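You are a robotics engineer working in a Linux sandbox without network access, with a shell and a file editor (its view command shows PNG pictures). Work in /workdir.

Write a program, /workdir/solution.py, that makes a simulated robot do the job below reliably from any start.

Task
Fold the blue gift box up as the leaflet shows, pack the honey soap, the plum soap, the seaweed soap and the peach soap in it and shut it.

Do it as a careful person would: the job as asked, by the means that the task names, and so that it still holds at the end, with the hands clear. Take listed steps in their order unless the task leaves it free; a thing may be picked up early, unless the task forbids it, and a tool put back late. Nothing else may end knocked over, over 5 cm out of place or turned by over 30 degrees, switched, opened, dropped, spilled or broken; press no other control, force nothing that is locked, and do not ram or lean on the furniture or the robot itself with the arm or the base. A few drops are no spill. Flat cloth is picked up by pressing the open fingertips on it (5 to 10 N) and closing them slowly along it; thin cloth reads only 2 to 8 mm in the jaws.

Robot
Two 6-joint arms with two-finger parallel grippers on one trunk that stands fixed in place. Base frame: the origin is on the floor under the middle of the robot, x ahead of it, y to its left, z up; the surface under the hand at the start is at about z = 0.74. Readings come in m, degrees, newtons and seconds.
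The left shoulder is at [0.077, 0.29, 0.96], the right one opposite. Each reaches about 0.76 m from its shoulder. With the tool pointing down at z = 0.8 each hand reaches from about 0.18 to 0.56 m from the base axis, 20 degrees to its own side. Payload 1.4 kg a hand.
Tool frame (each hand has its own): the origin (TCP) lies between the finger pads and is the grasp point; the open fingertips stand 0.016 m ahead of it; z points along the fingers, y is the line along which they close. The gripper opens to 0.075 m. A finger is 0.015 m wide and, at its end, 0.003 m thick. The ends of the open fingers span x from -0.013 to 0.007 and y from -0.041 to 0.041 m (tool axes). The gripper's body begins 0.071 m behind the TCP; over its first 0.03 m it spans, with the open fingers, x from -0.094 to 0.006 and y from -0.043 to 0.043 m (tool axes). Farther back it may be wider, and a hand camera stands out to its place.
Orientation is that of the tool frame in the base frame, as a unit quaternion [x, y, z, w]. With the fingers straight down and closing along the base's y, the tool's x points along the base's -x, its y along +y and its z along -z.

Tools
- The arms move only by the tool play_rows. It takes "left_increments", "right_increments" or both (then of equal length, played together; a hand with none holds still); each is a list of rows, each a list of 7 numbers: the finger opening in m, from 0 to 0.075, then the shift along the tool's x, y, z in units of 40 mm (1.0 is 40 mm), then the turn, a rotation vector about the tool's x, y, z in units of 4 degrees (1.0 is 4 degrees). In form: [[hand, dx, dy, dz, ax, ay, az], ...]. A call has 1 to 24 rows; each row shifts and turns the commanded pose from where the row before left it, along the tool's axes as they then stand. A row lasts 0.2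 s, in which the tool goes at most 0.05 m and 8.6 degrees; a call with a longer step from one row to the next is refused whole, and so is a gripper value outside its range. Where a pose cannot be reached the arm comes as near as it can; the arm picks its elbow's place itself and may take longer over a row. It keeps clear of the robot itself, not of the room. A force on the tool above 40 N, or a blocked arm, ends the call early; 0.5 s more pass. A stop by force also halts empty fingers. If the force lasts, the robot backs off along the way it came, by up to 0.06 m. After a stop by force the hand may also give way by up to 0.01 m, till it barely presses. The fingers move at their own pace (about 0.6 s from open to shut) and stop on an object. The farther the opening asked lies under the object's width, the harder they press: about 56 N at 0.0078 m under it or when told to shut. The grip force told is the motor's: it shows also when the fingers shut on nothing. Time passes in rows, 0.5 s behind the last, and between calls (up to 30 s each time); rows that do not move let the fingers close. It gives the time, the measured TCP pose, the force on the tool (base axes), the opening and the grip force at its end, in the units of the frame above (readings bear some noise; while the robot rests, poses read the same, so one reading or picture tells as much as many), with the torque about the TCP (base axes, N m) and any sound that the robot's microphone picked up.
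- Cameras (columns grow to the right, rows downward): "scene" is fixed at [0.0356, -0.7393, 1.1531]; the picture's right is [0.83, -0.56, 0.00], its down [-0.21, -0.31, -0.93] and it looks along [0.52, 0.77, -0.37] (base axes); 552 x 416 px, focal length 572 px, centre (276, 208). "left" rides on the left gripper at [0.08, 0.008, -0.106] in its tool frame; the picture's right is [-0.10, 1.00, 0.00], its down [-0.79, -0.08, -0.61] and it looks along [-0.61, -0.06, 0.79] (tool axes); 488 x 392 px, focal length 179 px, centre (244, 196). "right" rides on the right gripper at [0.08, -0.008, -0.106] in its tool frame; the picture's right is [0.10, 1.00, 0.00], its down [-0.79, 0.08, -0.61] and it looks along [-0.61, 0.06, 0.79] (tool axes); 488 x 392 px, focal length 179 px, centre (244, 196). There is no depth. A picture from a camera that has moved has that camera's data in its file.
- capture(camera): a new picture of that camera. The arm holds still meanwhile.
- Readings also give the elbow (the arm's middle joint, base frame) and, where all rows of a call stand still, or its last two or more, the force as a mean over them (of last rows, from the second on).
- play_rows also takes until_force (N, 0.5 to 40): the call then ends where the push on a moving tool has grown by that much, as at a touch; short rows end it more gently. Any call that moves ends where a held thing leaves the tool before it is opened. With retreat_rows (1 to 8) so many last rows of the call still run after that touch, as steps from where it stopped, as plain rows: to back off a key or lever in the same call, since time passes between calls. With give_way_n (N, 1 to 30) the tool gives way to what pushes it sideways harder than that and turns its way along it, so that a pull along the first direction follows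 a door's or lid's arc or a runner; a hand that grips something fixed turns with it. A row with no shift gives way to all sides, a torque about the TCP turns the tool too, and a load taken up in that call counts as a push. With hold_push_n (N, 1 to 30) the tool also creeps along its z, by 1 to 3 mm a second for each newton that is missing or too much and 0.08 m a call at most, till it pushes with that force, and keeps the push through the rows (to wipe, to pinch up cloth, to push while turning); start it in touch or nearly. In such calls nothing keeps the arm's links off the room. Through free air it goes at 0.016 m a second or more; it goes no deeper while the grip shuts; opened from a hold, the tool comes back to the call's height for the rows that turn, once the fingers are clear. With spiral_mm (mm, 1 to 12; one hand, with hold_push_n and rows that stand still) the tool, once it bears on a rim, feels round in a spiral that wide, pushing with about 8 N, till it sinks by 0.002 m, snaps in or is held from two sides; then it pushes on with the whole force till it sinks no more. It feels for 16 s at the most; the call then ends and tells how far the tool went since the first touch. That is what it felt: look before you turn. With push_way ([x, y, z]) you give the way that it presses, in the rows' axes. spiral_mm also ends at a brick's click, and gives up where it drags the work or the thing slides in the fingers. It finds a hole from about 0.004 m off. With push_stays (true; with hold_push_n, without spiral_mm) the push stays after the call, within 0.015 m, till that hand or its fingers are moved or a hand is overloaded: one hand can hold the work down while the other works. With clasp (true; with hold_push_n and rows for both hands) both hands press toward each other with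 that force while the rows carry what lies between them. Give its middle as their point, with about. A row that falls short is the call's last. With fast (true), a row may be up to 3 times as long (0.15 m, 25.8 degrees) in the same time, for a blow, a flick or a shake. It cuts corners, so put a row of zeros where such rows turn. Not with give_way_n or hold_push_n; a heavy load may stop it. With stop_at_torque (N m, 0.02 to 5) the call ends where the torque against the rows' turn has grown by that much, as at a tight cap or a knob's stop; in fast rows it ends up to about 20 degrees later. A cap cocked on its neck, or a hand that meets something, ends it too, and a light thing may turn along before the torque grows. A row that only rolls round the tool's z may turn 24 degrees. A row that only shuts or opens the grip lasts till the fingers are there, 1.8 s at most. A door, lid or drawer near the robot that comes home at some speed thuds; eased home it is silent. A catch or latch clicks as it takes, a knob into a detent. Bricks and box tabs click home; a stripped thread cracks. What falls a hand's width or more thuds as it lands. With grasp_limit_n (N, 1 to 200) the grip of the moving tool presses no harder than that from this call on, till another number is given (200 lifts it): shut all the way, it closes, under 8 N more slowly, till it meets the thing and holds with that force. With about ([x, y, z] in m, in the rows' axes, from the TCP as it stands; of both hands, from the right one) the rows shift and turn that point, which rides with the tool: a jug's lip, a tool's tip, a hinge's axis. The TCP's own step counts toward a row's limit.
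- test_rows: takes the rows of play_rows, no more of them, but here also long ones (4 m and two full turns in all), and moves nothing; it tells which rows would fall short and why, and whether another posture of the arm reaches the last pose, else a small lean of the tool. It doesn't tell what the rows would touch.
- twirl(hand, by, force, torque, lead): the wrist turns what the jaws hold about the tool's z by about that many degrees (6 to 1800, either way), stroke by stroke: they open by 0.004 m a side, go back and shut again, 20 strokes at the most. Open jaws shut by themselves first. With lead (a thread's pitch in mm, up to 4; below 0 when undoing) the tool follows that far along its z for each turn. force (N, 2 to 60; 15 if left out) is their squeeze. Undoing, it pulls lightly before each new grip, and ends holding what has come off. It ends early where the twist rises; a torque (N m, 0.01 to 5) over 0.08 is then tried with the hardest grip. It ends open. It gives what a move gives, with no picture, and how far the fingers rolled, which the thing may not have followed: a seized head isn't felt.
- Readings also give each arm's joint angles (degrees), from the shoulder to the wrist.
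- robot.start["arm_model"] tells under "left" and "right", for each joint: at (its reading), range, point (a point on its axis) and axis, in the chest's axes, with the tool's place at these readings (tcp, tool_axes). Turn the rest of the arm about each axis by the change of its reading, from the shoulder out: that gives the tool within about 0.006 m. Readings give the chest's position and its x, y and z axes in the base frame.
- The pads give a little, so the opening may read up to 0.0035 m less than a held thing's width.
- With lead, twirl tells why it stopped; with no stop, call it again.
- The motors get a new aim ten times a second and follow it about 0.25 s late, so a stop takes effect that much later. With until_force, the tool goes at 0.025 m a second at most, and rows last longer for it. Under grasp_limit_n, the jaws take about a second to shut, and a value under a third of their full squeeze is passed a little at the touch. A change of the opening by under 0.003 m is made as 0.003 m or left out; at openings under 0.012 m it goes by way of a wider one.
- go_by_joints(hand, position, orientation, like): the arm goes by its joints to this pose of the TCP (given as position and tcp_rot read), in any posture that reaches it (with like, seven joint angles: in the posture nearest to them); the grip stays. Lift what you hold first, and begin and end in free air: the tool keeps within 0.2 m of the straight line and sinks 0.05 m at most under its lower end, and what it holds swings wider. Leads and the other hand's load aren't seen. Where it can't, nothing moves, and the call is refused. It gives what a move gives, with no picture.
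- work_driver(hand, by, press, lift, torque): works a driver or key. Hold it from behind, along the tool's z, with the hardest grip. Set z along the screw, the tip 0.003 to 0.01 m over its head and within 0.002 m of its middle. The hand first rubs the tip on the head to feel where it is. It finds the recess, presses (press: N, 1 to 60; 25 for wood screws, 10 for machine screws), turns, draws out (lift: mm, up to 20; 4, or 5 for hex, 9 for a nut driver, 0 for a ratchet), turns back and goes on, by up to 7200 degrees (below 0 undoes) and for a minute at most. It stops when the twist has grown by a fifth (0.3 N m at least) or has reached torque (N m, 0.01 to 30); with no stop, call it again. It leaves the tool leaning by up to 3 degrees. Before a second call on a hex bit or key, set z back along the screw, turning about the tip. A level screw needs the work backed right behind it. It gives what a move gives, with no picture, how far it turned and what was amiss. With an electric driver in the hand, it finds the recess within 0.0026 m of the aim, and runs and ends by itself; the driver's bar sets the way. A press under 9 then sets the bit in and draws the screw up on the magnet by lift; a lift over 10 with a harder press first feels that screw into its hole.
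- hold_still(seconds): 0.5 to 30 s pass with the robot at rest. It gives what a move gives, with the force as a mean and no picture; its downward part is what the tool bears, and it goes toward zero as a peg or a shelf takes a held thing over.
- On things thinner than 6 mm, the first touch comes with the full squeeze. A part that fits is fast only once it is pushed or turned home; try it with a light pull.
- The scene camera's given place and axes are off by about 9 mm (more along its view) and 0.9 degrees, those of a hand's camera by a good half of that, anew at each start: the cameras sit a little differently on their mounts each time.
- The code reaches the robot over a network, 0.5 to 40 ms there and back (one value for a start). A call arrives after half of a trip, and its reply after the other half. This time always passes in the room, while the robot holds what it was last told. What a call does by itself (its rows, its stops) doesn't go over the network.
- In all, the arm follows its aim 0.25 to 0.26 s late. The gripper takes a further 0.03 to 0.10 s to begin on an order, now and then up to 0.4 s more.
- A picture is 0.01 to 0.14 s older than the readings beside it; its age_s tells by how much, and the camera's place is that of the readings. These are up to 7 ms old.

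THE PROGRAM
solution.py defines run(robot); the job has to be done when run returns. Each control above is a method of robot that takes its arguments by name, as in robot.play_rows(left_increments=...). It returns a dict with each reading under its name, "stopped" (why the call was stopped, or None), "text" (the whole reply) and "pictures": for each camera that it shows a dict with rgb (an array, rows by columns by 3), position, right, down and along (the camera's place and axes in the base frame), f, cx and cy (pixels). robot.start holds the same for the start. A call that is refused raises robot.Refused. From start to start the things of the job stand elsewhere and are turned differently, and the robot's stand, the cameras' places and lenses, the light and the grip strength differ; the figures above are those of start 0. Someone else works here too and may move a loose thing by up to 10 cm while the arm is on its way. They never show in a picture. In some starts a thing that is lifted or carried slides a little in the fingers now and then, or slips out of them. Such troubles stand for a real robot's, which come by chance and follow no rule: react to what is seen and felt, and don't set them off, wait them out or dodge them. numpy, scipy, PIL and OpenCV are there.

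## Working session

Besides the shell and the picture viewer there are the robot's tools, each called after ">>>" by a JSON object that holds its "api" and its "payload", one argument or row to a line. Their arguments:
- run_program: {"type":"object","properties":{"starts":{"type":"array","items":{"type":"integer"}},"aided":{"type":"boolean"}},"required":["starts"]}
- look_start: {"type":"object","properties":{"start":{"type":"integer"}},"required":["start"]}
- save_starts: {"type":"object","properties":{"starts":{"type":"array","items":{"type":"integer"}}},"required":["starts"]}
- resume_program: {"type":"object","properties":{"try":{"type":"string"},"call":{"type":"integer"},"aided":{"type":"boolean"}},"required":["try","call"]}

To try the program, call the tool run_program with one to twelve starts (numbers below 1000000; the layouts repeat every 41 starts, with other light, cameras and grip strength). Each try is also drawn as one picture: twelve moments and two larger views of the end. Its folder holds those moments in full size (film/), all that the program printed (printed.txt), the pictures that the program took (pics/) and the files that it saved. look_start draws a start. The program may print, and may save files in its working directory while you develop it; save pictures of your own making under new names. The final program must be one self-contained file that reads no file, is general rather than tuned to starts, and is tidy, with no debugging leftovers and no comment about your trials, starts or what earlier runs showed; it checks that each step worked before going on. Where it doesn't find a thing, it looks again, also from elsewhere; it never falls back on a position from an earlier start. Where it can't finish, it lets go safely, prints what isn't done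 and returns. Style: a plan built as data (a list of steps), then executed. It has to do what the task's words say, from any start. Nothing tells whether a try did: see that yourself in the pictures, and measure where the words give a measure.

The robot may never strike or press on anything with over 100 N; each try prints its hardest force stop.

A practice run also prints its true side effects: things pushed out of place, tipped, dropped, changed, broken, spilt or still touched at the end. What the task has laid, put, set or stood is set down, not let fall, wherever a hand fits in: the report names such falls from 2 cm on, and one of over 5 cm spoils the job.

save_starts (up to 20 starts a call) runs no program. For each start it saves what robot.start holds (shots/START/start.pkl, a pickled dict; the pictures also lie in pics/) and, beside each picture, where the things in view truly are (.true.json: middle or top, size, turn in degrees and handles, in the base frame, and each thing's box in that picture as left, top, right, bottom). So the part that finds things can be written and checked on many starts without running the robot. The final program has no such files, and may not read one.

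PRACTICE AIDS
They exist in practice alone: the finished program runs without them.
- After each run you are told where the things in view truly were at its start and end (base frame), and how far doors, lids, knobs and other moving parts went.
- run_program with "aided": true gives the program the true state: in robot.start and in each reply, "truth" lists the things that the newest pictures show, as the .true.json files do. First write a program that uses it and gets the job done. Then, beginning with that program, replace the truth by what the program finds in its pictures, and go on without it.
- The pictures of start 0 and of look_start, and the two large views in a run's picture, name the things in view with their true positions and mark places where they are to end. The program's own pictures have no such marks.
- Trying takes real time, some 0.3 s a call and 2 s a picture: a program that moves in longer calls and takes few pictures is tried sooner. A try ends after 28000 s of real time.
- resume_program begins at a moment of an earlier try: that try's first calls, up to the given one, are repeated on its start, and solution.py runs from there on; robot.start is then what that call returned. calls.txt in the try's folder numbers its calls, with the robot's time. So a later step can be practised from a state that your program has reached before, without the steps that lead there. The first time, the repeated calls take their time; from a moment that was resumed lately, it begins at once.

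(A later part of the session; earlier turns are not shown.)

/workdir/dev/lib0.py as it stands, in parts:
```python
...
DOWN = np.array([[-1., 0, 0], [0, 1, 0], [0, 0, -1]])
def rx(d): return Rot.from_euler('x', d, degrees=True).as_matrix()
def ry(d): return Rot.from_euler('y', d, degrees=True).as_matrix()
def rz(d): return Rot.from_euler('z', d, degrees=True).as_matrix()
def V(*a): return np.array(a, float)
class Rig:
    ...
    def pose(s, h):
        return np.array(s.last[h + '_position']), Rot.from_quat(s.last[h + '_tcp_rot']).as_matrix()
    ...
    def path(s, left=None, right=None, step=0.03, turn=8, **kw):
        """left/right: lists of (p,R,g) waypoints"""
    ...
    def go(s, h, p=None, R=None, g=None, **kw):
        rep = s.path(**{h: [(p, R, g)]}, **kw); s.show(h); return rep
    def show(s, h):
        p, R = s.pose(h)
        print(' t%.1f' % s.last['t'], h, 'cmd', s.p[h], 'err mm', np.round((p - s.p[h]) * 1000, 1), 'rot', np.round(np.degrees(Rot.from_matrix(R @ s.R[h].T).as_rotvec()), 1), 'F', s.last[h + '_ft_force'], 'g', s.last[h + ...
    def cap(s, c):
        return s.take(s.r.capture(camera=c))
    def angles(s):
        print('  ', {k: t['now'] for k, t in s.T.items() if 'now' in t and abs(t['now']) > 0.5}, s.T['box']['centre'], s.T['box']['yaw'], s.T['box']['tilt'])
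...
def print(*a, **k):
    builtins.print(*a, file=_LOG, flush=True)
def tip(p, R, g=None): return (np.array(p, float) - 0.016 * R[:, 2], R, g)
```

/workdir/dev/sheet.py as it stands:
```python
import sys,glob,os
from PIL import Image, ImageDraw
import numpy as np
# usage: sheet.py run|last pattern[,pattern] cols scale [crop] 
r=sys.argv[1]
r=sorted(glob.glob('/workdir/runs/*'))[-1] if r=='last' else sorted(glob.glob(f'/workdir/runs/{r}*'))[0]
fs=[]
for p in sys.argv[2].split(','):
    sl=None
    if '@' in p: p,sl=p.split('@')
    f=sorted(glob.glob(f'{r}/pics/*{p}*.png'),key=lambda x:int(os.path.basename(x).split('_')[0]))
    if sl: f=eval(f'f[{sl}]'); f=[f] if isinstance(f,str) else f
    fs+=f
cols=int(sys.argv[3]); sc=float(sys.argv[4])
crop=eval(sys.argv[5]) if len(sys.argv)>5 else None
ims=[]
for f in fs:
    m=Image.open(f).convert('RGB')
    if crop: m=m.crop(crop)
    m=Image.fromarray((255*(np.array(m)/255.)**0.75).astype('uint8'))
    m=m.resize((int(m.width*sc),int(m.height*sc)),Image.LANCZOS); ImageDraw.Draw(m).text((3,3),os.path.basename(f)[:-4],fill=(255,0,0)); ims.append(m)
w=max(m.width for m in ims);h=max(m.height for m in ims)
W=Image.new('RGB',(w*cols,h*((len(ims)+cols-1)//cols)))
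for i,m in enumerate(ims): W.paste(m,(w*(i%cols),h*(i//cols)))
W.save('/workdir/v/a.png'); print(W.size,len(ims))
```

View /workdir/v/a.png

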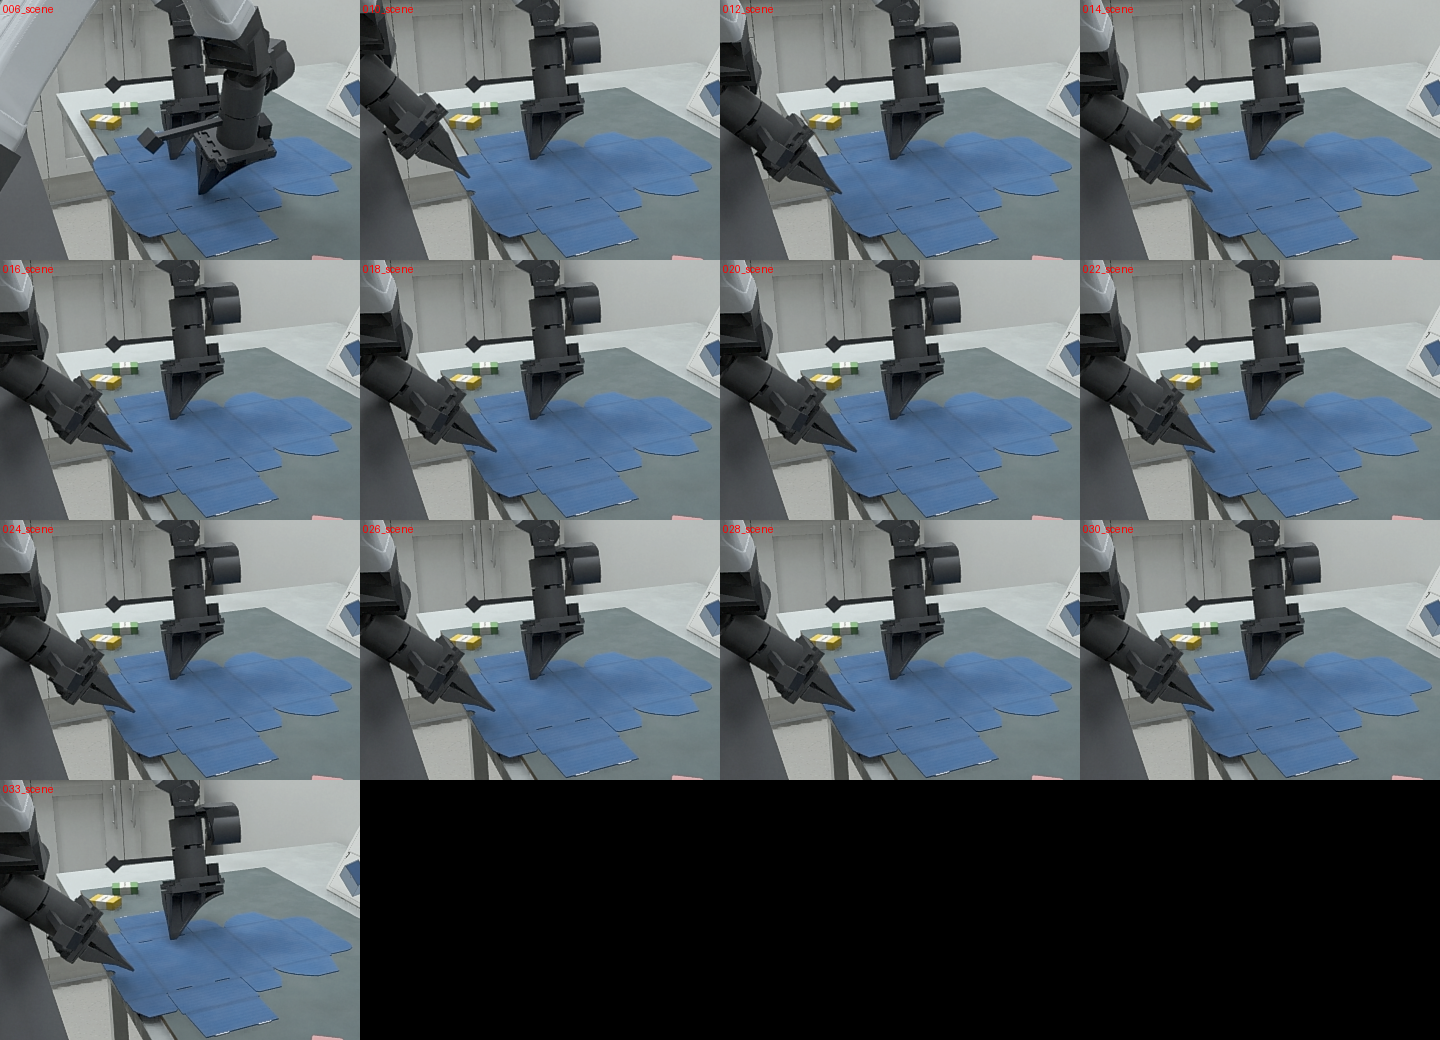

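```bash
cd /workdir; cat >> dev/lib0.py <<'E'
def fin(p, R, g, side): return (np.array(p, float) - R @ V(0, side * g / 2, 0.016), R, g)
E
cat > dev/e1.py <<'E'
def run(robot):
    g = Rig(robot)
    RL = rx(-20) @ DOWN; RR = rx(12) @ DOWN
    x = 0.44; ye = -0.18
    g.path(left=[tip((0.46, 0.115, 0.765), RL, 0.0)], right=[fin((x, ye - 0.015, 0.765), RR, 0.075, -1)])
    g.path(left=[tip((0.46, 0.115, 0.732), RL, 0.0)], right=[fin((x, ye - 0.015, 0.743), RR, 0.075, -1)], step=0.005)
    g.show('right'); g.cap('right')
    for y, z in ((0.025, 0.745), (0.025, 0.755), (0.027, 0.765), (0.03, 0.775), (0.035, 0.79), (0.045, 0.80), (0.06, 0.80), (0.075, 0.80), (0.09, 0.79)):
        g.go('right', *fin((x, ye + y, z), RR, 0.075, -1), step=0.005); g.cap('right'); g.angles()
    g.path(right=[fin((x, ye - 0.015, 0.79), RR, 0.075, -1), fin((x, ye - 0.015, 0.85), RR, 0.075, -1)], step=0.01); g.cap('right'); g.cap('scene'); g.angles()
    R = ry(-12) @ rz(90) @ DOWN; xe = 0.328; y = -0.03
    g.path(right=[fin((xe - 0.015, y, 0.82), R, 0.075, 1), fin((xe - 0.015, y, 0.765), R, 0.075, 1)])
    g.go('right', *fin((xe - 0.015, y, 0.743), R, 0.075, 1), step=0.005); g.cap('right')
    for x, z in ((0.025, 0.745), (0.025, 0.755), (0.027, 0.765), (0.03, 0.775), (0.035, 0.79), (0.045, 0.795), (0.06, 0.795)):
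        g.go('right', *fin((xe + x, y, z), R, 0.075, 1), step=0.005); g.cap('right'); g.angles()
    g.path(right=[fin((xe - 0.015, y, 0.79), R, 0.075, 1), fin((xe - 0.015, y, 0.85), R, 0.075, 1)], step=0.01); g.cap('right'); g.cap('scene'); g.angles()
E
cat dev/lib0.py dev/e1.py > solution.py
```

```text
(no output)
```

>>> {"api": "run_program", "payload": {
  "starts": [1],
  "aided": true
}}

```text
start 1: the program ran to its end; ended at 39 s after 44 calls; force stops 0; side effects: gift box is still touched; picture: runs/008_start1/film.png
truly, at the start (base frame, m): blue gift box middle [0.444, 0.04, 0.75], turned -90.0 degrees; honey soap middle [0.33, 0.335, 0.758], turned -41.0 degrees; blue gift box inside top [0.448, 0.04, 0.751], turned -90.0 degrees; plum soap middle [0.526, -0.326, 0.758], turned 73.0 degrees; seaweed soap middle [0.388, 0.405, 0.758], turned 166.0 degrees; peach soap middle [0.44, -0.282, 0.758], turned 54.0 degrees; blue gift box left front ear middle [0.36, 0.158, 0.75], turned to -0.0 degrees (shut 90.0, open 0.0); blue gift box left wall top middle [0.444, 0.198, 0.75], turned to -0.0 degrees (shut 90.0, open 0.0); blue gift box left inner wall middle [0.444, 0.23, 0.75], turned to -0.0 degrees (shut 90.0, open 0.0); blue gift box left outer wall middle [0.444, 0.166, 0.75], turned to 0.0 degrees (shut 90.0, open 0.0); blue gift box front wall middle [0.358, 0.04, 0.75], turned to 0.0 degrees (shut 90.0, open 0.0); blue gift box right front ear middle [0.36, -0.078, 0.75], turned to -0.0 degrees (shut 90.0, open 0.0); blue gift box left back ear middle [0.528, 0.158, 0.75], turned to 0.0 degrees (shut 90.0, open 0.0); blue gift box right outer wall middle [0.444, -0.086, 0.75], turned to 0.0 degrees (shut 90.0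, open 0.0); blue gift box back wall middle [0.53, 0.04, 0.75], turned to -0.0 degrees (shut 90.0, open 0.0); blue gift box right wall top middle [0.444, -0.118, 0.75], turned to -0.0 degrees (shut 90.0, open 0.0)
truly, at the end (base frame, m): blue gift box middle [0.456, 0.036, 0.75], turned -84.0 degrees; honey soap middle [0.33, 0.335, 0.758], turned -41.0 degrees; blue gift box inside top [0.46, 0.037, 0.751], turned -84.0 degrees; plum soap middle [0.526, -0.326, 0.758], turned 73.0 degrees; seaweed soap middle [0.388, 0.405, 0.758], turned 166.0 degrees; peach soap middle [0.44, -0.282, 0.758], turned 54.0 degrees; blue gift box left outer wall middle [0.442, 0.162, 0.75], turned to 0.0 degrees (shut 90.0, open 0.0); blue gift box left wall top middle [0.439, 0.194, 0.75], turned to 0.0 degrees (shut 90.0, open 0.0); blue gift box left back ear middle [0.527, 0.163, 0.75], turned to 0.0 degrees (shut 90.0, open 0.0); blue gift box left front ear middle [0.359, 0.145, 0.75], turned to 0.0 degrees (shut 90.0, open 0.0); blue gift box left inner wall middle [0.435, 0.225, 0.75], turned to 0.0 degrees (shut 90.0, open 0.0); gift box work board middle [0.528, 0.04, 0.744], turned -90.0 degrees; blue gift box back wall middle [0.542, 0.046, 0.75], turned to 0.0 degrees (shut 90.0, open 0.0); blue gift box front wall middle [0.371, 0.027, 0.75], turned to 0.0 degrees (shut 90.0, open 0.0); blue gift box right front ear middle [0.385, -0.09, 0.75], turned to 0.0 degrees (shut 90.0, open 0.0); blue gift box left lid wing middle [0.615, 0.165, 0.75], turned to 0.0 degrees (shut 90.0, open 0.0)
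truly, parts that move: blue gift box left front ear turns from 90 (shut) to 0 (open) degrees: -0 at the start, -0 to -0 on the way, 0 at the end; blue gift box left wall top turns from 90 (shut) to 0 (open) degrees: -0 at the start, -0 to -0 on the way, 0 at the end; blue gift box left inner wall turns from 90 (shut) to 0 (open) degrees: -0 at the start, -0 to -0 on the way, 0 at the end; blue gift box left outer wall turns from 90 (shut) to 0 (open) degrees: 0 at the start, 0 to 0 on the way, 0 at the end; blue gift box front wall turns from 90 (shut) to 0 (open) degrees: 0 at the start, 0 to 0 on the way, 0 at the end; blue gift box right front ear turns from 90 (shut) to 0 (open) degrees: -0 at the start, -0 to -0 on the way, 0 at the end; blue gift box left back ear turns from 90 (shut) to 0 (open) degrees: 0 at the start, 0 to 0 on the way, 0 at the end; blue gift box right outer wall turns from 90 (shut) to 0 (open) degrees: 0 at the start, 0 to 2 on the way, 0.1 at the end
```

```bash
cd /workdir; d=$(ls -d runs/* | tail -1); cut -d'q' -f1 $d/log.txt; python3 dev/sheet.py last right@1: 5 1 "(100,100,400,300)"
```

```text
 t4.7 right cmd [ 0.44   -0.1616  0.7664] err mm [ 1.2 -0.4  6.1] rot [-0.3 -0.3 -0.1] F [-2.4, -0.5, 3.1] g 0.075 
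 t7.1 right cmd [ 0.44   -0.1216  0.7684] err mm [ -0.8 -20.3   2. ] rot [-3.6  0.2 -0.4] F [-2.2, -5.1, 3.5] g 0.075 
   {} [0.444, 0.04, 0.75] -90.0 0
 t8.1 right cmd [ 0.44   -0.1216  0.7784] err mm [ -1.3 -20.3  -6.8] rot [-3.7  0.3 -0.5] F [0.4, -4.3, 0.0] g 0.075 
   {} [0.444, 0.04, 0.75] -90.0 0
 t9.2 right cmd [ 0.44   -0.1196  0.7884] err mm [ -3.3 -21.3  -8.4] rot [-3.9  1.  -0.4] F [0.4, -3.5, -0.2] g 0.075 
   {'right outer wall': 2.0, 'right wall top': 2.3, 'right inner wall': 2.2} [0.443, 0.04, 0.75] -91.0 0
 t10.4 right cmd [ 0.44   -0.1166  0.7984] err mm [-6.4 -8.5 -6. ] rot [-2.   1.3  0.4] F [-5.6, -1.6, 0.6] g 0.075 
   {} [0.443, 0.041, 0.75] -91.0 0
 t11.8 right cmd [ 0.44   -0.1116  0.8134] err mm [ 0.  -4.3 -5. ] rot [-1.   0.2 -0.1] F [0.7, 0.2, -1.2] g 0.075 
   {} [0.443, 0.041, 0.75] -91.0 0
 t13.0 right cmd [ 0.44   -0.1016  0.8234] err mm [-1.1 -3.8 -4. ] rot [-0.9  0.2  0. ] F [-0.2, -0.9, -0.6] g 0.075 
   {} [0.443, 0.041, 0.75] -91.0 0
 t14.2 right cmd [ 0.44   -0.0866  0.8234] err mm [ 0.2 -3.2  1.7] rot [-0.4 -0.5  0.1] F [-2.2, -0.3, -0.6] g 0.075 
   {} [0.443, 0.041, 0.75] -91.0 0
 t15.3 right cmd [ 0.44   -0.0716  0.8234] err mm [-0.3 -1.8  2. ] rot [-0.3 -0.3 -0. ] F [-7.5, -4.2, -0.8] g 0.075 
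   {} [0.443, 0.04, 0.75] -91.0 0
 t16.7 right cmd [ 0.44   -0.0566  0.8134] err mm [-2.5 -2.9  3.2] rot [-0.3  0.   0. ] F [-1.8, -1.9, -0.1] g 0.075 
   {} [0.443, 0.04, 0.75] -91.0 0
   {} [0.443, 0.04, 0.75] -91.0 0
 t25.6 right cmd [ 0.3464 -0.03    0.7664] err mm [1.1 1.  6.1] rot [ 0.3 -0.1 -0.1] F [-1.7, -0.2, 4.2] g 0.075 
 t28.0 right cmd [ 0.3864 -0.03    0.7684] err mm [-7.2 -0.6  3.2] rot [0.1 1.2 0. ] F [-3.4, -2.0, 1.7] g 0.075 
   {} [0.456, 0.036, 0.75] -84.0 0
 t29.0 right cmd [ 0.3864 -0.03    0.7784] err mm [-4.1  0.8 -2.8] rot [ 0.2  0.8 -0.1] F [-0.5, 0.0, -0.9] g 0.075 
   {} [0.456, 0.036, 0.75] -84.0 0
 t30.2 right cmd [ 0.3884 -0.03    0.7884] err mm [-4.2 -0.7 -4.2] rot [ 0.2  0.8 -0.1] F [-0.8, -0.5, -1.0] g 0.075 
   {} [0.456, 0.036, 0.75] -84.0 0
 t31.4 right cmd [ 0.3914 -0.03    0.7984] err mm [-3.8  0.3 -3.1] rot [ 0.1  0.7 -0.1] F [-1.7, -1.9, 0.1] g 0.075 
   {} [0.456, 0.036, 0.75] -84.0 0
 t32.8 right cmd [ 0.3964 -0.03    0.8134] err mm [-4.5  0.4 -3.7] rot [-0.1  0.7 -0.1] F [0.0, 0.7, -0.9] g 0.075 
   {} [0.456, 0.036, 0.75] -84.0 0
 t33.9 right cmd [ 0.4064 -0.03    0.8184] err mm [-1.7  1.6  2.4] rot [ 0.6 -0.1 -0.1] F [-1.2, -1.3, 0.5] g 0.075 
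   {} [0.456, 0.036, 0.75] -84.0 0
 t35.1 right cmd [ 0.4214 -0.03    0.8184] err mm [-1.3  1.4  2.8] rot [ 0.4 -0.1 -0.2] F [-6.7, -4.7, -0.1] g 0.075 
   {} [0.456, 0.036, 0.75] -84.0 0
   {} [0.456, 0.036, 0.75] -84.0 0
(1500, 800) 20
```

View /workdir/v/a.png

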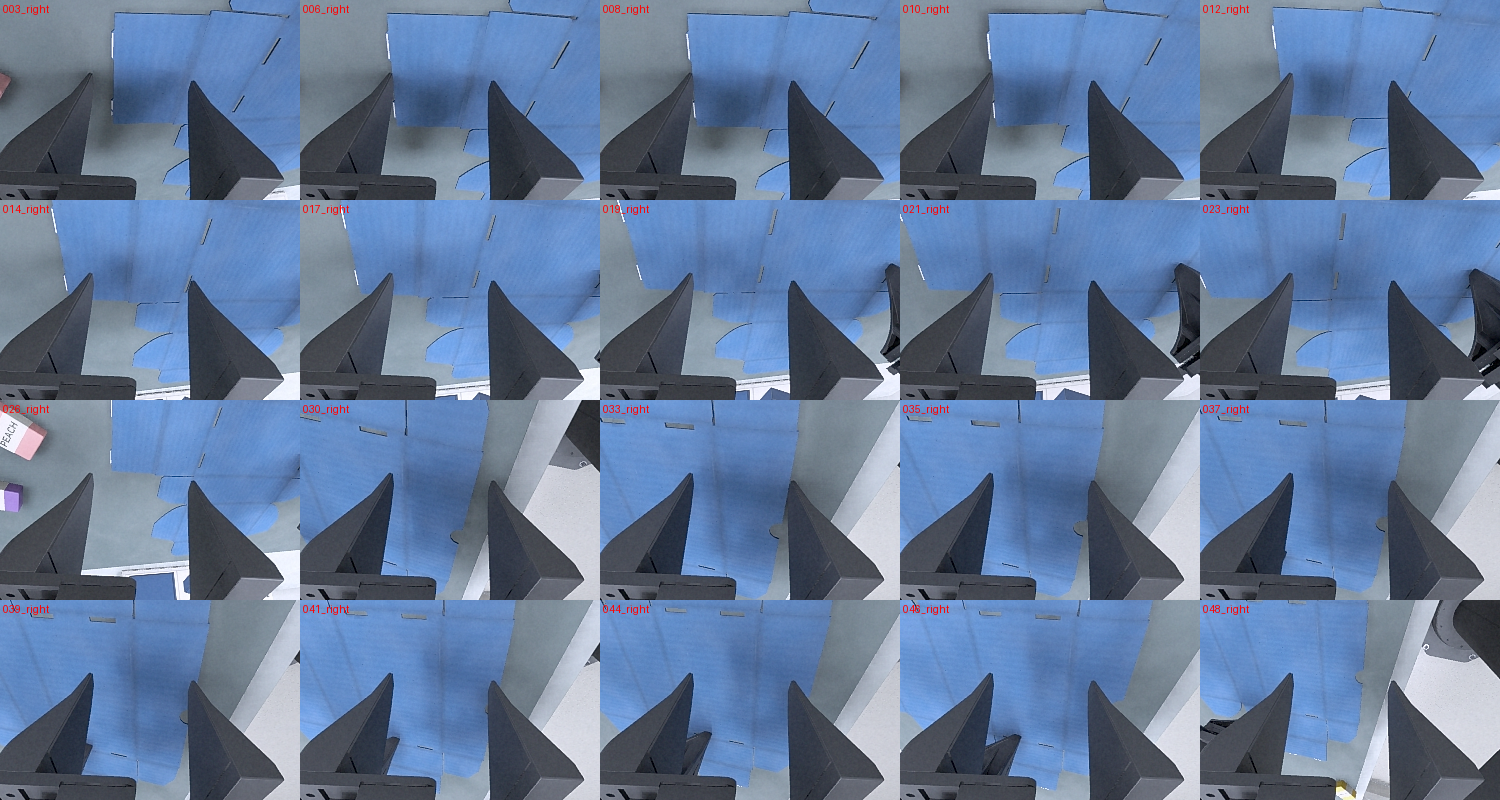

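```bash
cd /workdir; cat > dev/e1.py <<'E'
def run(robot):
    g = Rig(robot)
    RL = rx(-25) @ DOWN; RR = rx(8) @ DOWN
    x = 0.445; ye = -0.18
    g.path(left=[tip((0.445, 0.115, 0.765), RL, 0.0)], right=[fin((x, ye - 0.015, 0.765), RR, 0.075, -1)])
    g.path(left=[tip((0.445, 0.115, 0.728), RL, 0.0)], right=[fin((x, ye - 0.015, 0.743), RR, 0.075, -1)], step=0.005)
    g.go('right', *fin((x, ye + 0.025, 0.745), RR, 0.075, -1), step=0.01)
    def arc(a, r): return fin((x, ye + 0.124 - r * np.cos(np.radians(a)), 0.75 + r * np.sin(np.radians(a))), rx(8 + a * 0.6) @ DOWN, 0.075, -1)
    g.path(right=[arc(a, 0.097) for a in range(10, 61, 10)], step=0.05); g.show('right'); g.cap('right'); g.cap('scene'); g.angles()
    g.path(right=[arc(a, 0.097) for a in range(70, 91, 10)], step=0.05); g.show('right'); g.cap('right'); g.cap('scene'); g.angles()
    g.path(right=[fin((x, ye - 0.02, 0.86), RR, 0.075, -1)], step=0.02); g.cap('right'); g.cap('scene'); g.angles()
    g.go('left', *tip((0.445, 0.115, 0.78), RL)); g.go('left', *tip((0.47, 0.075, 0.765), RL)); g.go('left', *tip((0.47, 0.075, 0.728), RL), step=0.005)
    R = ry(-8) @ rz(90) @ DOWN; xe = 0.328; y = 0.065
    g.path(right=[fin((xe - 0.05, -0.1, 0.90), R, 0.075, 1), fin((xe - 0.015, y, 0.85), R, 0.075, 1), fin((xe - 0.015, y, 0.765), R, 0.075, 1)])
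    g.go('right', *fin((xe - 0.015, y, 0.743), R, 0.075, 1), step=0.005)
    g.go('right', *fin((xe + 0.02, y, 0.745), R, 0.075, 1), step=0.01); g.cap('right')
    def arc(a, r): return fin((xe + 0.06 - r * np.cos(np.radians(a)), y, 0.75 + r * np.sin(np.radians(a))), ry(-8 - a * 0.3) @ rz(90) @ DOWN, 0.075, 1)
    g.path(right=[arc(a, 0.04) for a in range(20, 61, 20)], step=0.05); g.show('right'); g.cap('right'); g.cap('scene'); g.angles()
    g.path(right=[arc(a, 0.04) for a in range(75, 91, 15)], step=0.05); g.show('right'); g.cap('right'); g.cap('scene'); g.angles()
    g.path(right=[fin((xe - 0.015, y, 0.79), R, 0.075, 1), fin((xe - 0.015, y, 0.85), R, 0.075, 1)], step=0.01); g.cap('right'); g.cap('scene'); g.angles()
E
cat dev/lib0.py dev/e1.py > solution.py
```

```text
(no output)
```

>>> {"api": "run_program", "payload": {
  "starts": [1],
  "aided": true
}}

```text
start 1: the program ran to its end; ended at 32 s after 29 calls; force stops 0; side effects: gift box is still touched; picture: runs/009_start1/film.png
truly, at the start (base frame, m): blue gift box middle [0.444, 0.04, 0.75], turned -90.0 degrees; honey soap middle [0.33, 0.335, 0.758], turned -41.0 degrees; blue gift box inside top [0.448, 0.04, 0.751], turned -90.0 degrees; plum soap middle [0.526, -0.326, 0.758], turned 73.0 degrees; seaweed soap middle [0.388, 0.405, 0.758], turned 166.0 degrees; peach soap middle [0.44, -0.282, 0.758], turned 54.0 degrees; blue gift box left front ear middle [0.36, 0.158, 0.75], turned to -0.0 degrees (shut 90.0, open 0.0); blue gift box left wall top middle [0.444, 0.198, 0.75], turned to -0.0 degrees (shut 90.0, open 0.0); blue gift box left inner wall middle [0.444, 0.23, 0.75], turned to -0.0 degrees (shut 90.0, open 0.0); blue gift box left outer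 wall middle [0.444, 0.166, 0.75], turned to 0.0 degrees (shut 90.0, open 0.0); blue gift box front wall middle [0.358, 0.04, 0.75], turned to 0.0 degrees (shut 90.0, open 0.0); blue gift box right front ear middle [0.36, -0.078, 0.75], turned to -0.0 degrees (shut 90.0, open 0.0); blue gift box left back ear middle [0.528, 0.158, 0.75], turned to 0.0 degrees (shut 90.0, open 0.0); blue gift box right outer wall middle [0.444, -0.086, 0.75], turned to 0.0 degrees (shut 90.0, open 0.0); blue gift box back wall middle [0.53, 0.04, 0.75], turned to -0.0 degrees (shut 90.0, open 0.0); blue gift box right wall top middle [0.444, -0.118, 0.75], turned to -0.0 degrees (shut 90.0, open 0.0)
truly, at the end (base frame, m): blue gift box middle [0.446, 0.039, 0.75], turned -91.0 degrees; honey soap middle [0.33, 0.335, 0.758], turned -41.0 degrees; blue gift box inside top [0.45, 0.039, 0.751], turned -91.0 degrees; plum soap middle [0.526, -0.326, 0.758], turned 73.0 degrees; seaweed soap middle [0.388, 0.405, 0.758], turned 166.0 degrees; peach soap middle [0.44, -0.282, 0.758], turned 54.0 degrees; blue gift box front wall middle [0.36, 0.041, 0.75], turned to 0.0 degrees (shut 90.0, open 0.0); gift box work board middle [0.528, 0.04, 0.744], turned -90.0 degrees; blue gift box left outer wall middle [0.448, 0.165, 0.75], turned to 0.0 degrees (shut 90.0, open 0.0); blue gift box back wall middle [0.532, 0.038, 0.75], turned to -0.0 degrees (shut 90.0, open 0.0); blue gift box left back ear middle [0.532, 0.156, 0.75], turned to 0.0 degrees (shut 90.0, open 0.0); blue gift box left wall top middle [0.449, 0.198, 0.75], turned to 0.0 degrees (shut 90.0, open 0.0); blue gift box left front ear middle [0.364, 0.159, 0.75], turned to 0.0 degrees (shut 90.0, open 0.0); blue gift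 box right front ear middle [0.36, -0.078, 0.75], turned to 0.0 degrees (shut 90.0, open 0.0); blue gift box left inner wall middle [0.449, 0.229, 0.75], turned to 0.0 degrees (shut 90.0, open 0.0); blue gift box lid middle [0.617, 0.037, 0.75], turned to 0.0 degrees (shut 90.0, open 0.0)
truly, parts that move: blue gift box left front ear turns from 90 (shut) to 0 (open) degrees: -0 at the start, -0 to -0 on the way, 0 at the end; blue gift box left wall top turns from 90 (shut) to 0 (open) degrees: -0 at the start, -0 to -0 on the way, 0 at the end; blue gift box left inner wall turns from 90 (shut) to 0 (open) degrees: -0 at the start, -0 to -0 on the way, 0 at the end; blue gift box left outer wall turns from 90 (shut) to 0 (open) degrees: 0 at the start, 0 to 0 on the way, 0 at the end; blue gift box front wall turns from 90 (shut) to 0 (open) degrees: 0 at the start, 0 to 0 on the way, 0 at the end; blue gift box right front ear turns from 90 (shut) to 0 (open) degrees: -0 at the start, -0 to -0 on the way, 0 at the end; blue gift box left back ear turns from 90 (shut) to 0 (open) degrees: 0 at the start, 0 to 0 on the way, 0 at the end; blue gift box right outer wall turns from 90 (shut) to 0 (open) degrees: 0 at the start, 0 to 0.2 on the way, 0.1 at the end
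```

```bash
cd /workdir; d=$(ls -d runs/* | tail -1); cut -d'q' -f1 $d/log.txt; python3 dev/sheet.py last right@1:,scene@1: 5 0.85 "(70,80,420,360)"
```

```text
 t6.4 right cmd [ 0.445  -0.1201  0.7661] err mm [  1.1 -20.9   1.7] rot [-3.3 -0.1 -0.6] F [-3.3, -4.8, 1.1] g 0.075 
 t8.2 right cmd [ 0.445  -0.0886  0.8716] err mm [-0.9 -2.2 -2.9] rot [-0.1  0.3  0.2] F [4.8, 0.5, -0.7] g 0.075 
   {'right wall top': 1.2} [0.444, 0.04, 0.75] -90.0 0
 t9.4 right cmd [ 0.445  -0.0525  0.8876] err mm [ 1.1 -3.6  1.9] rot [-0.2 -0.4 -0.1] F [-6.4, 0.9, 0.5] g 0.075 
   {'right wall top': 1.2} [0.444, 0.04, 0.75] -90.0 0
   {'right wall top': 1.2, 'right inner wall': 1.2} [0.444, 0.04, 0.75] -90.0 0
 t12.4 left cmd [0.445  0.1218 0.7945] err mm [-2.6  1.3 -2.8] rot [-0.4  1.3  0.5] F [1.8, -0.6, -1.8] g 0.0 
 t13.3 left cmd [0.47   0.0818 0.7795] err mm [2.  0.4 4.7] rot [-0.4 -0.4 -0.1] F [-3.6, 1.4, 1.1] g 0.0 
 t15.5 left cmd [0.47   0.0818 0.7425] err mm [ 2.6 -0.4 26.3] rot [-1.  -0.3  0.1] F [-2.1, 2.9, 7.9] g 0.0 
   NOTE right hand out of reach, approached as far as the arm can: row 16 (row 16: the arm would meet the other arm; short by 0.015 m and 0.0 degrees)
STOPPED None
 t26.3 right cmd [0.3479 0.065  0.7641] err mm [  4.1 -12.6  35.8] rot [-1.2 -2.  -2.4] F [-5.6, -9.5, 10.0] g 0.0748 
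 t27.7 right cmd [0.3829 0.065  0.7661] err mm [-11.3  -5.4   5.1] rot [-0.8  1.8  0.1] F [-5.3, -3.7, 1.8] g 0.075 
 t29.0 right cmd [0.3947 0.065  0.8155] err mm [ -6.2 -15.6 -21.7] rot [-3.2  3.   0. ] F [6.5, 10.5, -7.1] g 0.075 
   {'right wall top': 1.2, 'right inner wall': 1.2} [0.45, 0.042, 0.75] -91.0 0
 t30.1 right cmd [0.4095 0.065  0.8246] err mm [-10.5 -20.4 -28.9] rot [-4.8  4.6  0.2] F [2.4, 3.4, -3.8] g 0.0748 
   {'right wall top': 1.2, 'right inner wall': 1.2} [0.449, 0.041, 0.75] -91.0 0
   NOTE right hand out of reach, approached as far as the arm can: row 7 (row 7: the arm would meet the other arm; short by 0.009 m and 4.0 degrees)
STOPPED None
   {'right wall top': 1.2, 'right inner wall': 1.2} [0.446, 0.039, 0.75] -91.0 0
(1485, 714) 13
```

View /workdir/v/a.png

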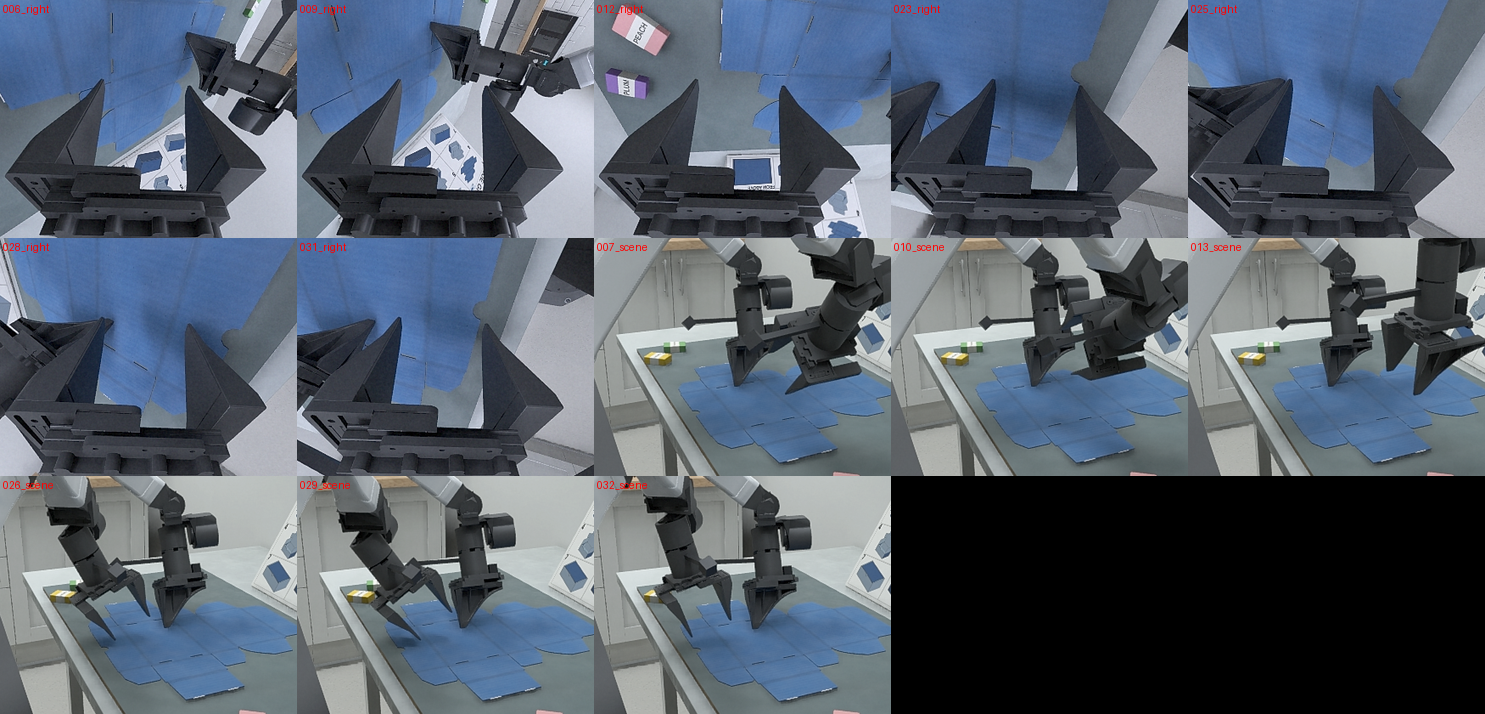

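```bash
cd /workdir
cat > dev/e1.py <<'E'
def run(robot):
    g = Rig(robot)
    RL = rx(-25) @ DOWN
    x = 0.445; ye = -0.18
    g.path(left=[tip((0.445, 0.115, 0.765), RL, 0.0)], right=[fin((x, ye - 0.015, 0.765), DOWN, 0.075, -1)])
    g.path(left=[tip((0.445, 0.115, 0.728), RL, 0.0)], step=0.005)
    for tilt in (3, 8, 14, 22):
      for pre, rows in ((0.010, 2), (0.020, 2), (0.020, 8), (0.035, 4)):
        RR = rx(tilt) @ DOWN
        F = lambda y, z: fin((x, ye + y, z), RR, 0.075, -1)
        g.path(right=[F(-0.015, 0.79), F(-0.015, 0.762)])
        g.path(right=[F(-0.015, 0.743)], step=0.005)
        g.path(right=[F(0.022, 0.744), F(pre, 0.745)], step=0.01)
        a = g.pose('right')
        g.path(right=[F(pre, 0.775)], step=0.0301 / rows); g.cap('right'); b = g.pose('right')
        print(tilt, pre, rows, 'tip', np.round((a[0] + a[1] @ V(0, -0.0375, 0.016) - V(x, ye, 0.749)) * 1000), np.round((b[0] + b[1] @ V(0, -0.0375, 0.016) - V(x, ye, 0.749)) * 1000), [g.T[k]['now'] for k in ('right outer wall', 'right wall top', 'right inner wall')], g.T['box']['centre'])
E
cat dev/lib0.py dev/e1.py > solution.py
```

```text
(no output)
```

>>> {"api": "run_program", "payload": {
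  "starts": [1],
  "aided": true
}}

```text
start 1: the program ran to its end; ended at 92 s after 82 calls; force stops 0; side effects: gift box is still touched; picture: runs/010_start1/film.png
truly, at the start (base frame, m): blue gift box middle [0.444, 0.04, 0.75], turned -90.0 degrees; honey soap middle [0.33, 0.335, 0.758], turned -41.0 degrees; blue gift box inside top [0.448, 0.04, 0.751], turned -90.0 degrees; plum soap middle [0.526, -0.326, 0.758], turned 73.0 degrees; seaweed soap middle [0.388, 0.405, 0.758], turned 166.0 degrees; peach soap middle [0.44, -0.282, 0.758], turned 54.0 degrees; blue gift box left front ear middle [0.36, 0.158, 0.75], turned to -0.0 degrees (shut 90.0, open 0.0); blue gift box left wall top middle [0.444, 0.198, 0.75], turned to -0.0 degrees (shut 90.0, open 0.0); blue gift box left inner wall middle [0.444, 0.23, 0.75], turned to -0.0 degrees (shut 90.0, open 0.0); blue gift box left outer wall middle [0.444, 0.166, 0.75], turned to 0.0 degrees (shut 90.0, open 0.0); blue gift box front wall middle [0.358, 0.04, 0.75], turned to 0.0 degrees (shut 90.0, open 0.0); blue gift box right front ear middle [0.36, -0.078, 0.75], turned to -0.0 degrees (shut 90.0, open 0.0); blue gift box left back ear middle [0.528, 0.158, 0.75], turned to 0.0 degrees (shut 90.0, open 0.0); blue gift box right outer wall middle [0.444, -0.086, 0.75], turned to 0.0 degrees (shut 90.0, open 0.0); blue gift box back wall middle [0.53, 0.04, 0.75], turned to -0.0 degrees (shut 90.0, open 0.0); blue gift box right wall top middle [0.444, -0.118, 0.75], turned to -0.0 degrees (shut 90.0, open 0.0)
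truly, at the end (base frame, m): blue gift box middle [0.444, 0.04, 0.75], turned -90.0 degrees; honey soap middle [0.33, 0.335, 0.758], turned -41.0 degrees; blue gift box inside top [0.448, 0.04, 0.751], turned -90.0 degrees; plum soap middle [0.526, -0.326, 0.758], turned 73.0 degrees; seaweed soap middle [0.388, 0.405, 0.758], turned 166.0 degrees; peach soap middle [0.44, -0.282, 0.758], turned 54.0 degrees; blue gift box left outer wall middle [0.444, 0.165, 0.75], turned to 0.0 degrees (shut 90.0, open 0.0); blue gift box right wall top middle [0.444, -0.119, 0.75], turned to -0.1 degrees (shut 90.0, open 0.0); blue gift box right outer wall middle [0.444, -0.086, 0.75], turned to 0.0 degrees (shut 90.0, open 0.0); blue gift box right inner wall middle [0.444, -0.151, 0.75], turned to 0.1 degrees (shut 90.0, open 0.0); blue gift box left wall top middle [0.445, 0.198, 0.75], turned to -0.0 degrees (shut 90.0, open 0.0); blue gift box left back ear middle [0.529, 0.157, 0.75], turned to 0.0 degrees (shut 90.0, open 0.0); blue gift box left front ear middle [0.36, 0.158, 0.75], turned to 0.0 degrees (shut 90.0, open 0.0); blue gift box right front ear middle [0.36, -0.078, 0.75], turned to -0.0 degrees (shut 90.0, open 0.0); blue gift box right back ear middle [0.528, -0.079, 0.75], turned to 0.0 degrees (shut 90.0, open 0.0); blue gift box left inner wall middle [0.445, 0.23, 0.75], turned to -0.0 degrees (shut 90.0, open 0.0)
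truly, parts that move: blue gift box left front ear turns from 90 (shut) to 0 (open) degrees: -0 at the start, -0 to -0 on the way, 0 at the end; blue gift box left wall top turns from 90 (shut) to 0 (open) degrees: -0 at the start, -0 to -0 on the way, -0 at the end; blue gift box left inner wall turns from 90 (shut) to 0 (open) degrees: -0 at the start, -0 to -0 on the way, -0 at the end; blue gift box left outer wall turns from 90 (shut) to 0 (open) degrees: 0 at the start, 0 to 0 on the way, 0 at the end; blue gift box front wall turns from 90 (shut) to 0 (open) degrees: 0 at the start, 0 to 0 on the way, 0 at the end; blue gift box right front ear turns from 90 (shut) to 0 (open) degrees: -0 at the start, -0 to -0 on the way, -0 at the end; blue gift box left back ear turns from 90 (shut) to 0 (open) degrees: 0 at the start, 0 to 0 on the way, 0 at the end; blue gift box right outer wall turns from 90 (shut) to 0 (open) degrees: 0 at the start, 0 to 7.4 on the way, 0 at the end
```

```bash
cd /workdir; d=$(ls -d runs/* | tail -1); cat $d/log.txt
```

```text
3 0.01 2 tip [ 4. 10.  1.] [-1.  8. 24.] [-0.0, 0.0, -0.0] [0.444, 0.04, 0.75]
3 0.02 2 tip [ 2. 16.  2.] [-1. 15. 24.] [-0.0, 0.0, -0.0] [0.444, 0.04, 0.75]
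3 0.02 8 tip [ 1. 15.  2.] [-0. 17. 22.] [-0.0, 0.0, -0.0] [0.444, 0.04, 0.75]
3 0.035 4 tip [ 3. 29.  2.] [ 1. 31. 23.] [-0.0, 0.0, -0.0] [0.444, 0.04, 0.75]
8 0.01 2 tip [-0.  2. -0.] [ 1.  8. 25.] [0.7, 0.0, -0.0] [0.444, 0.04, 0.75]
8 0.02 2 tip [0. 2. 0.] [ 0.  5. 24.] [7.4, 4.8, 4.4] [0.444, 0.04, 0.75]
8 0.02 8 tip [ 1.  3. -0.] [ 1.  4. 23.] [6.2, 4.9, 4.5] [0.444, 0.04, 0.75]
8 0.035 4 tip [ 0.  3. -0.] [ 0.  7. 24.] [1.2, 10.6, 10.6] [0.444, 0.04, 0.75]
14 0.01 2 tip [1. 2. 1.] [ 1.  5. 26.] [0.4, -0.4, -0.4] [0.444, 0.04, 0.75]
14 0.02 2 tip [1. 3. 0.] [-0. 15. 24.] [0.4, -0.4, -0.4] [0.444, 0.04, 0.75]
14 0.02 8 tip [1. 3. 1.] [-0. 17. 23.] [0.4, -0.4, -0.4] [0.444, 0.04, 0.75]
14 0.035 4 tip [-3.  4.  0.] [-3. 28. 24.] [0.1, -0.1, 0.0] [0.444, 0.04, 0.75]
22 0.01 2 tip [4. 2. 2.] [-2.  6. 25.] [0.1, -0.1, 0.0] [0.444, 0.04, 0.75]
22 0.02 2 tip [2. 3. 2.] [-1. 15. 25.] [0.1, -0.1, 0.0] [0.444, 0.04, 0.75]
22 0.02 8 tip [3. 3. 2.] [-1. 16. 22.] [0.0, -0.1, 0.1] [0.444, 0.04, 0.75]
22 0.035 4 tip [4. 4. 2.] [-1. 32. 24.] [0.0, -0.1, 0.1] [0.444, 0.04, 0.75]
```

```bash
cd /workdir
cat > dev/e1.py <<'E'
def run(robot):
    g = Rig(robot)
    RL = rx(-25) @ DOWN
    x = 0.445; ye = -0.18
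    K = ('right outer wall', 'right wall top', 'right inner wall')
    g.path(left=[tip((0.445, 0.115, 0.765), RL, 0.0)], right=[fin((x, ye - 0.015, 0.765), DOWN, 0.0, -1)])
    g.path(left=[tip((0.445, 0.115, 0.728), RL, 0.0)], step=0.005)
    for tilt in (-6, 0, 5, 10):
      for pre, rows in ((0.012, 3), (0.022, 3)):
        RR = rx(tilt) @ DOWN
        F = lambda y, z: fin((x, ye + y - 0.003, z), RR, 0.0, -1)
        g.path(right=[F(-0.015, 0.79), F(-0.015, 0.762)])
        g.path(right=[F(-0.015, 0.743)], step=0.005)
        g.path(right=[F(0.022, 0.744), F(pre, 0.745)], step=0.01)
        a = g.pose('right')
        g.path(right=[F(pre, 0.775)], step=0.0301 / rows); g.cap('right'); b = g.pose('right')
        print(tilt, pre, rows, 'tip', np.round((a[0] + a[1] @ V(0, 0.003, 0.016) - V(x, ye, 0.749)) * 1000), np.round((b[0] + b[1] @ V(0, 0.003, 0.016) - V(x, ye, 0.749)) * 1000), [g.T[k]['now'] for k in K], g.T['box']['centre'])
    RR = rx(7.5) @ DOWN
    F = lambda y, z, t=7.5: fin((x, ye + y, z), rx(t) @ DOWN, 0.075, -1)
    g.path(right=[F(-0.015, 0.79), F(-0.015, 0.762)])
    g.path(right=[F(-0.015, 0.743)], step=0.005)
    g.path(right=[F(0.022, 0.744)], step=0.01)
    for a in range(15, 76, 15):
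        r = 0.102 - a * 0.0002
        g.path(right=[F(0.124 - r * np.cos(np.radians(a)), 0.745 + r * np.sin(np.radians(a)))], step=0.01); g.cap('right'); b = g.pose('right')
        print(a, np.round((b[0] + b[1] @ V(0, -0.0375, 0.016) - V(x, ye, 0.749)) * 1000), [g.T[k]['now'] for k in K], g.last['right_ft_force'])
    g.path(right=[F(-0.015, 0.87)]); g.cap('right'); print([g.T[k]['now'] for k in K])
E
cat dev/lib0.py dev/e1.py > solution.py
```

```text
(no output)
```

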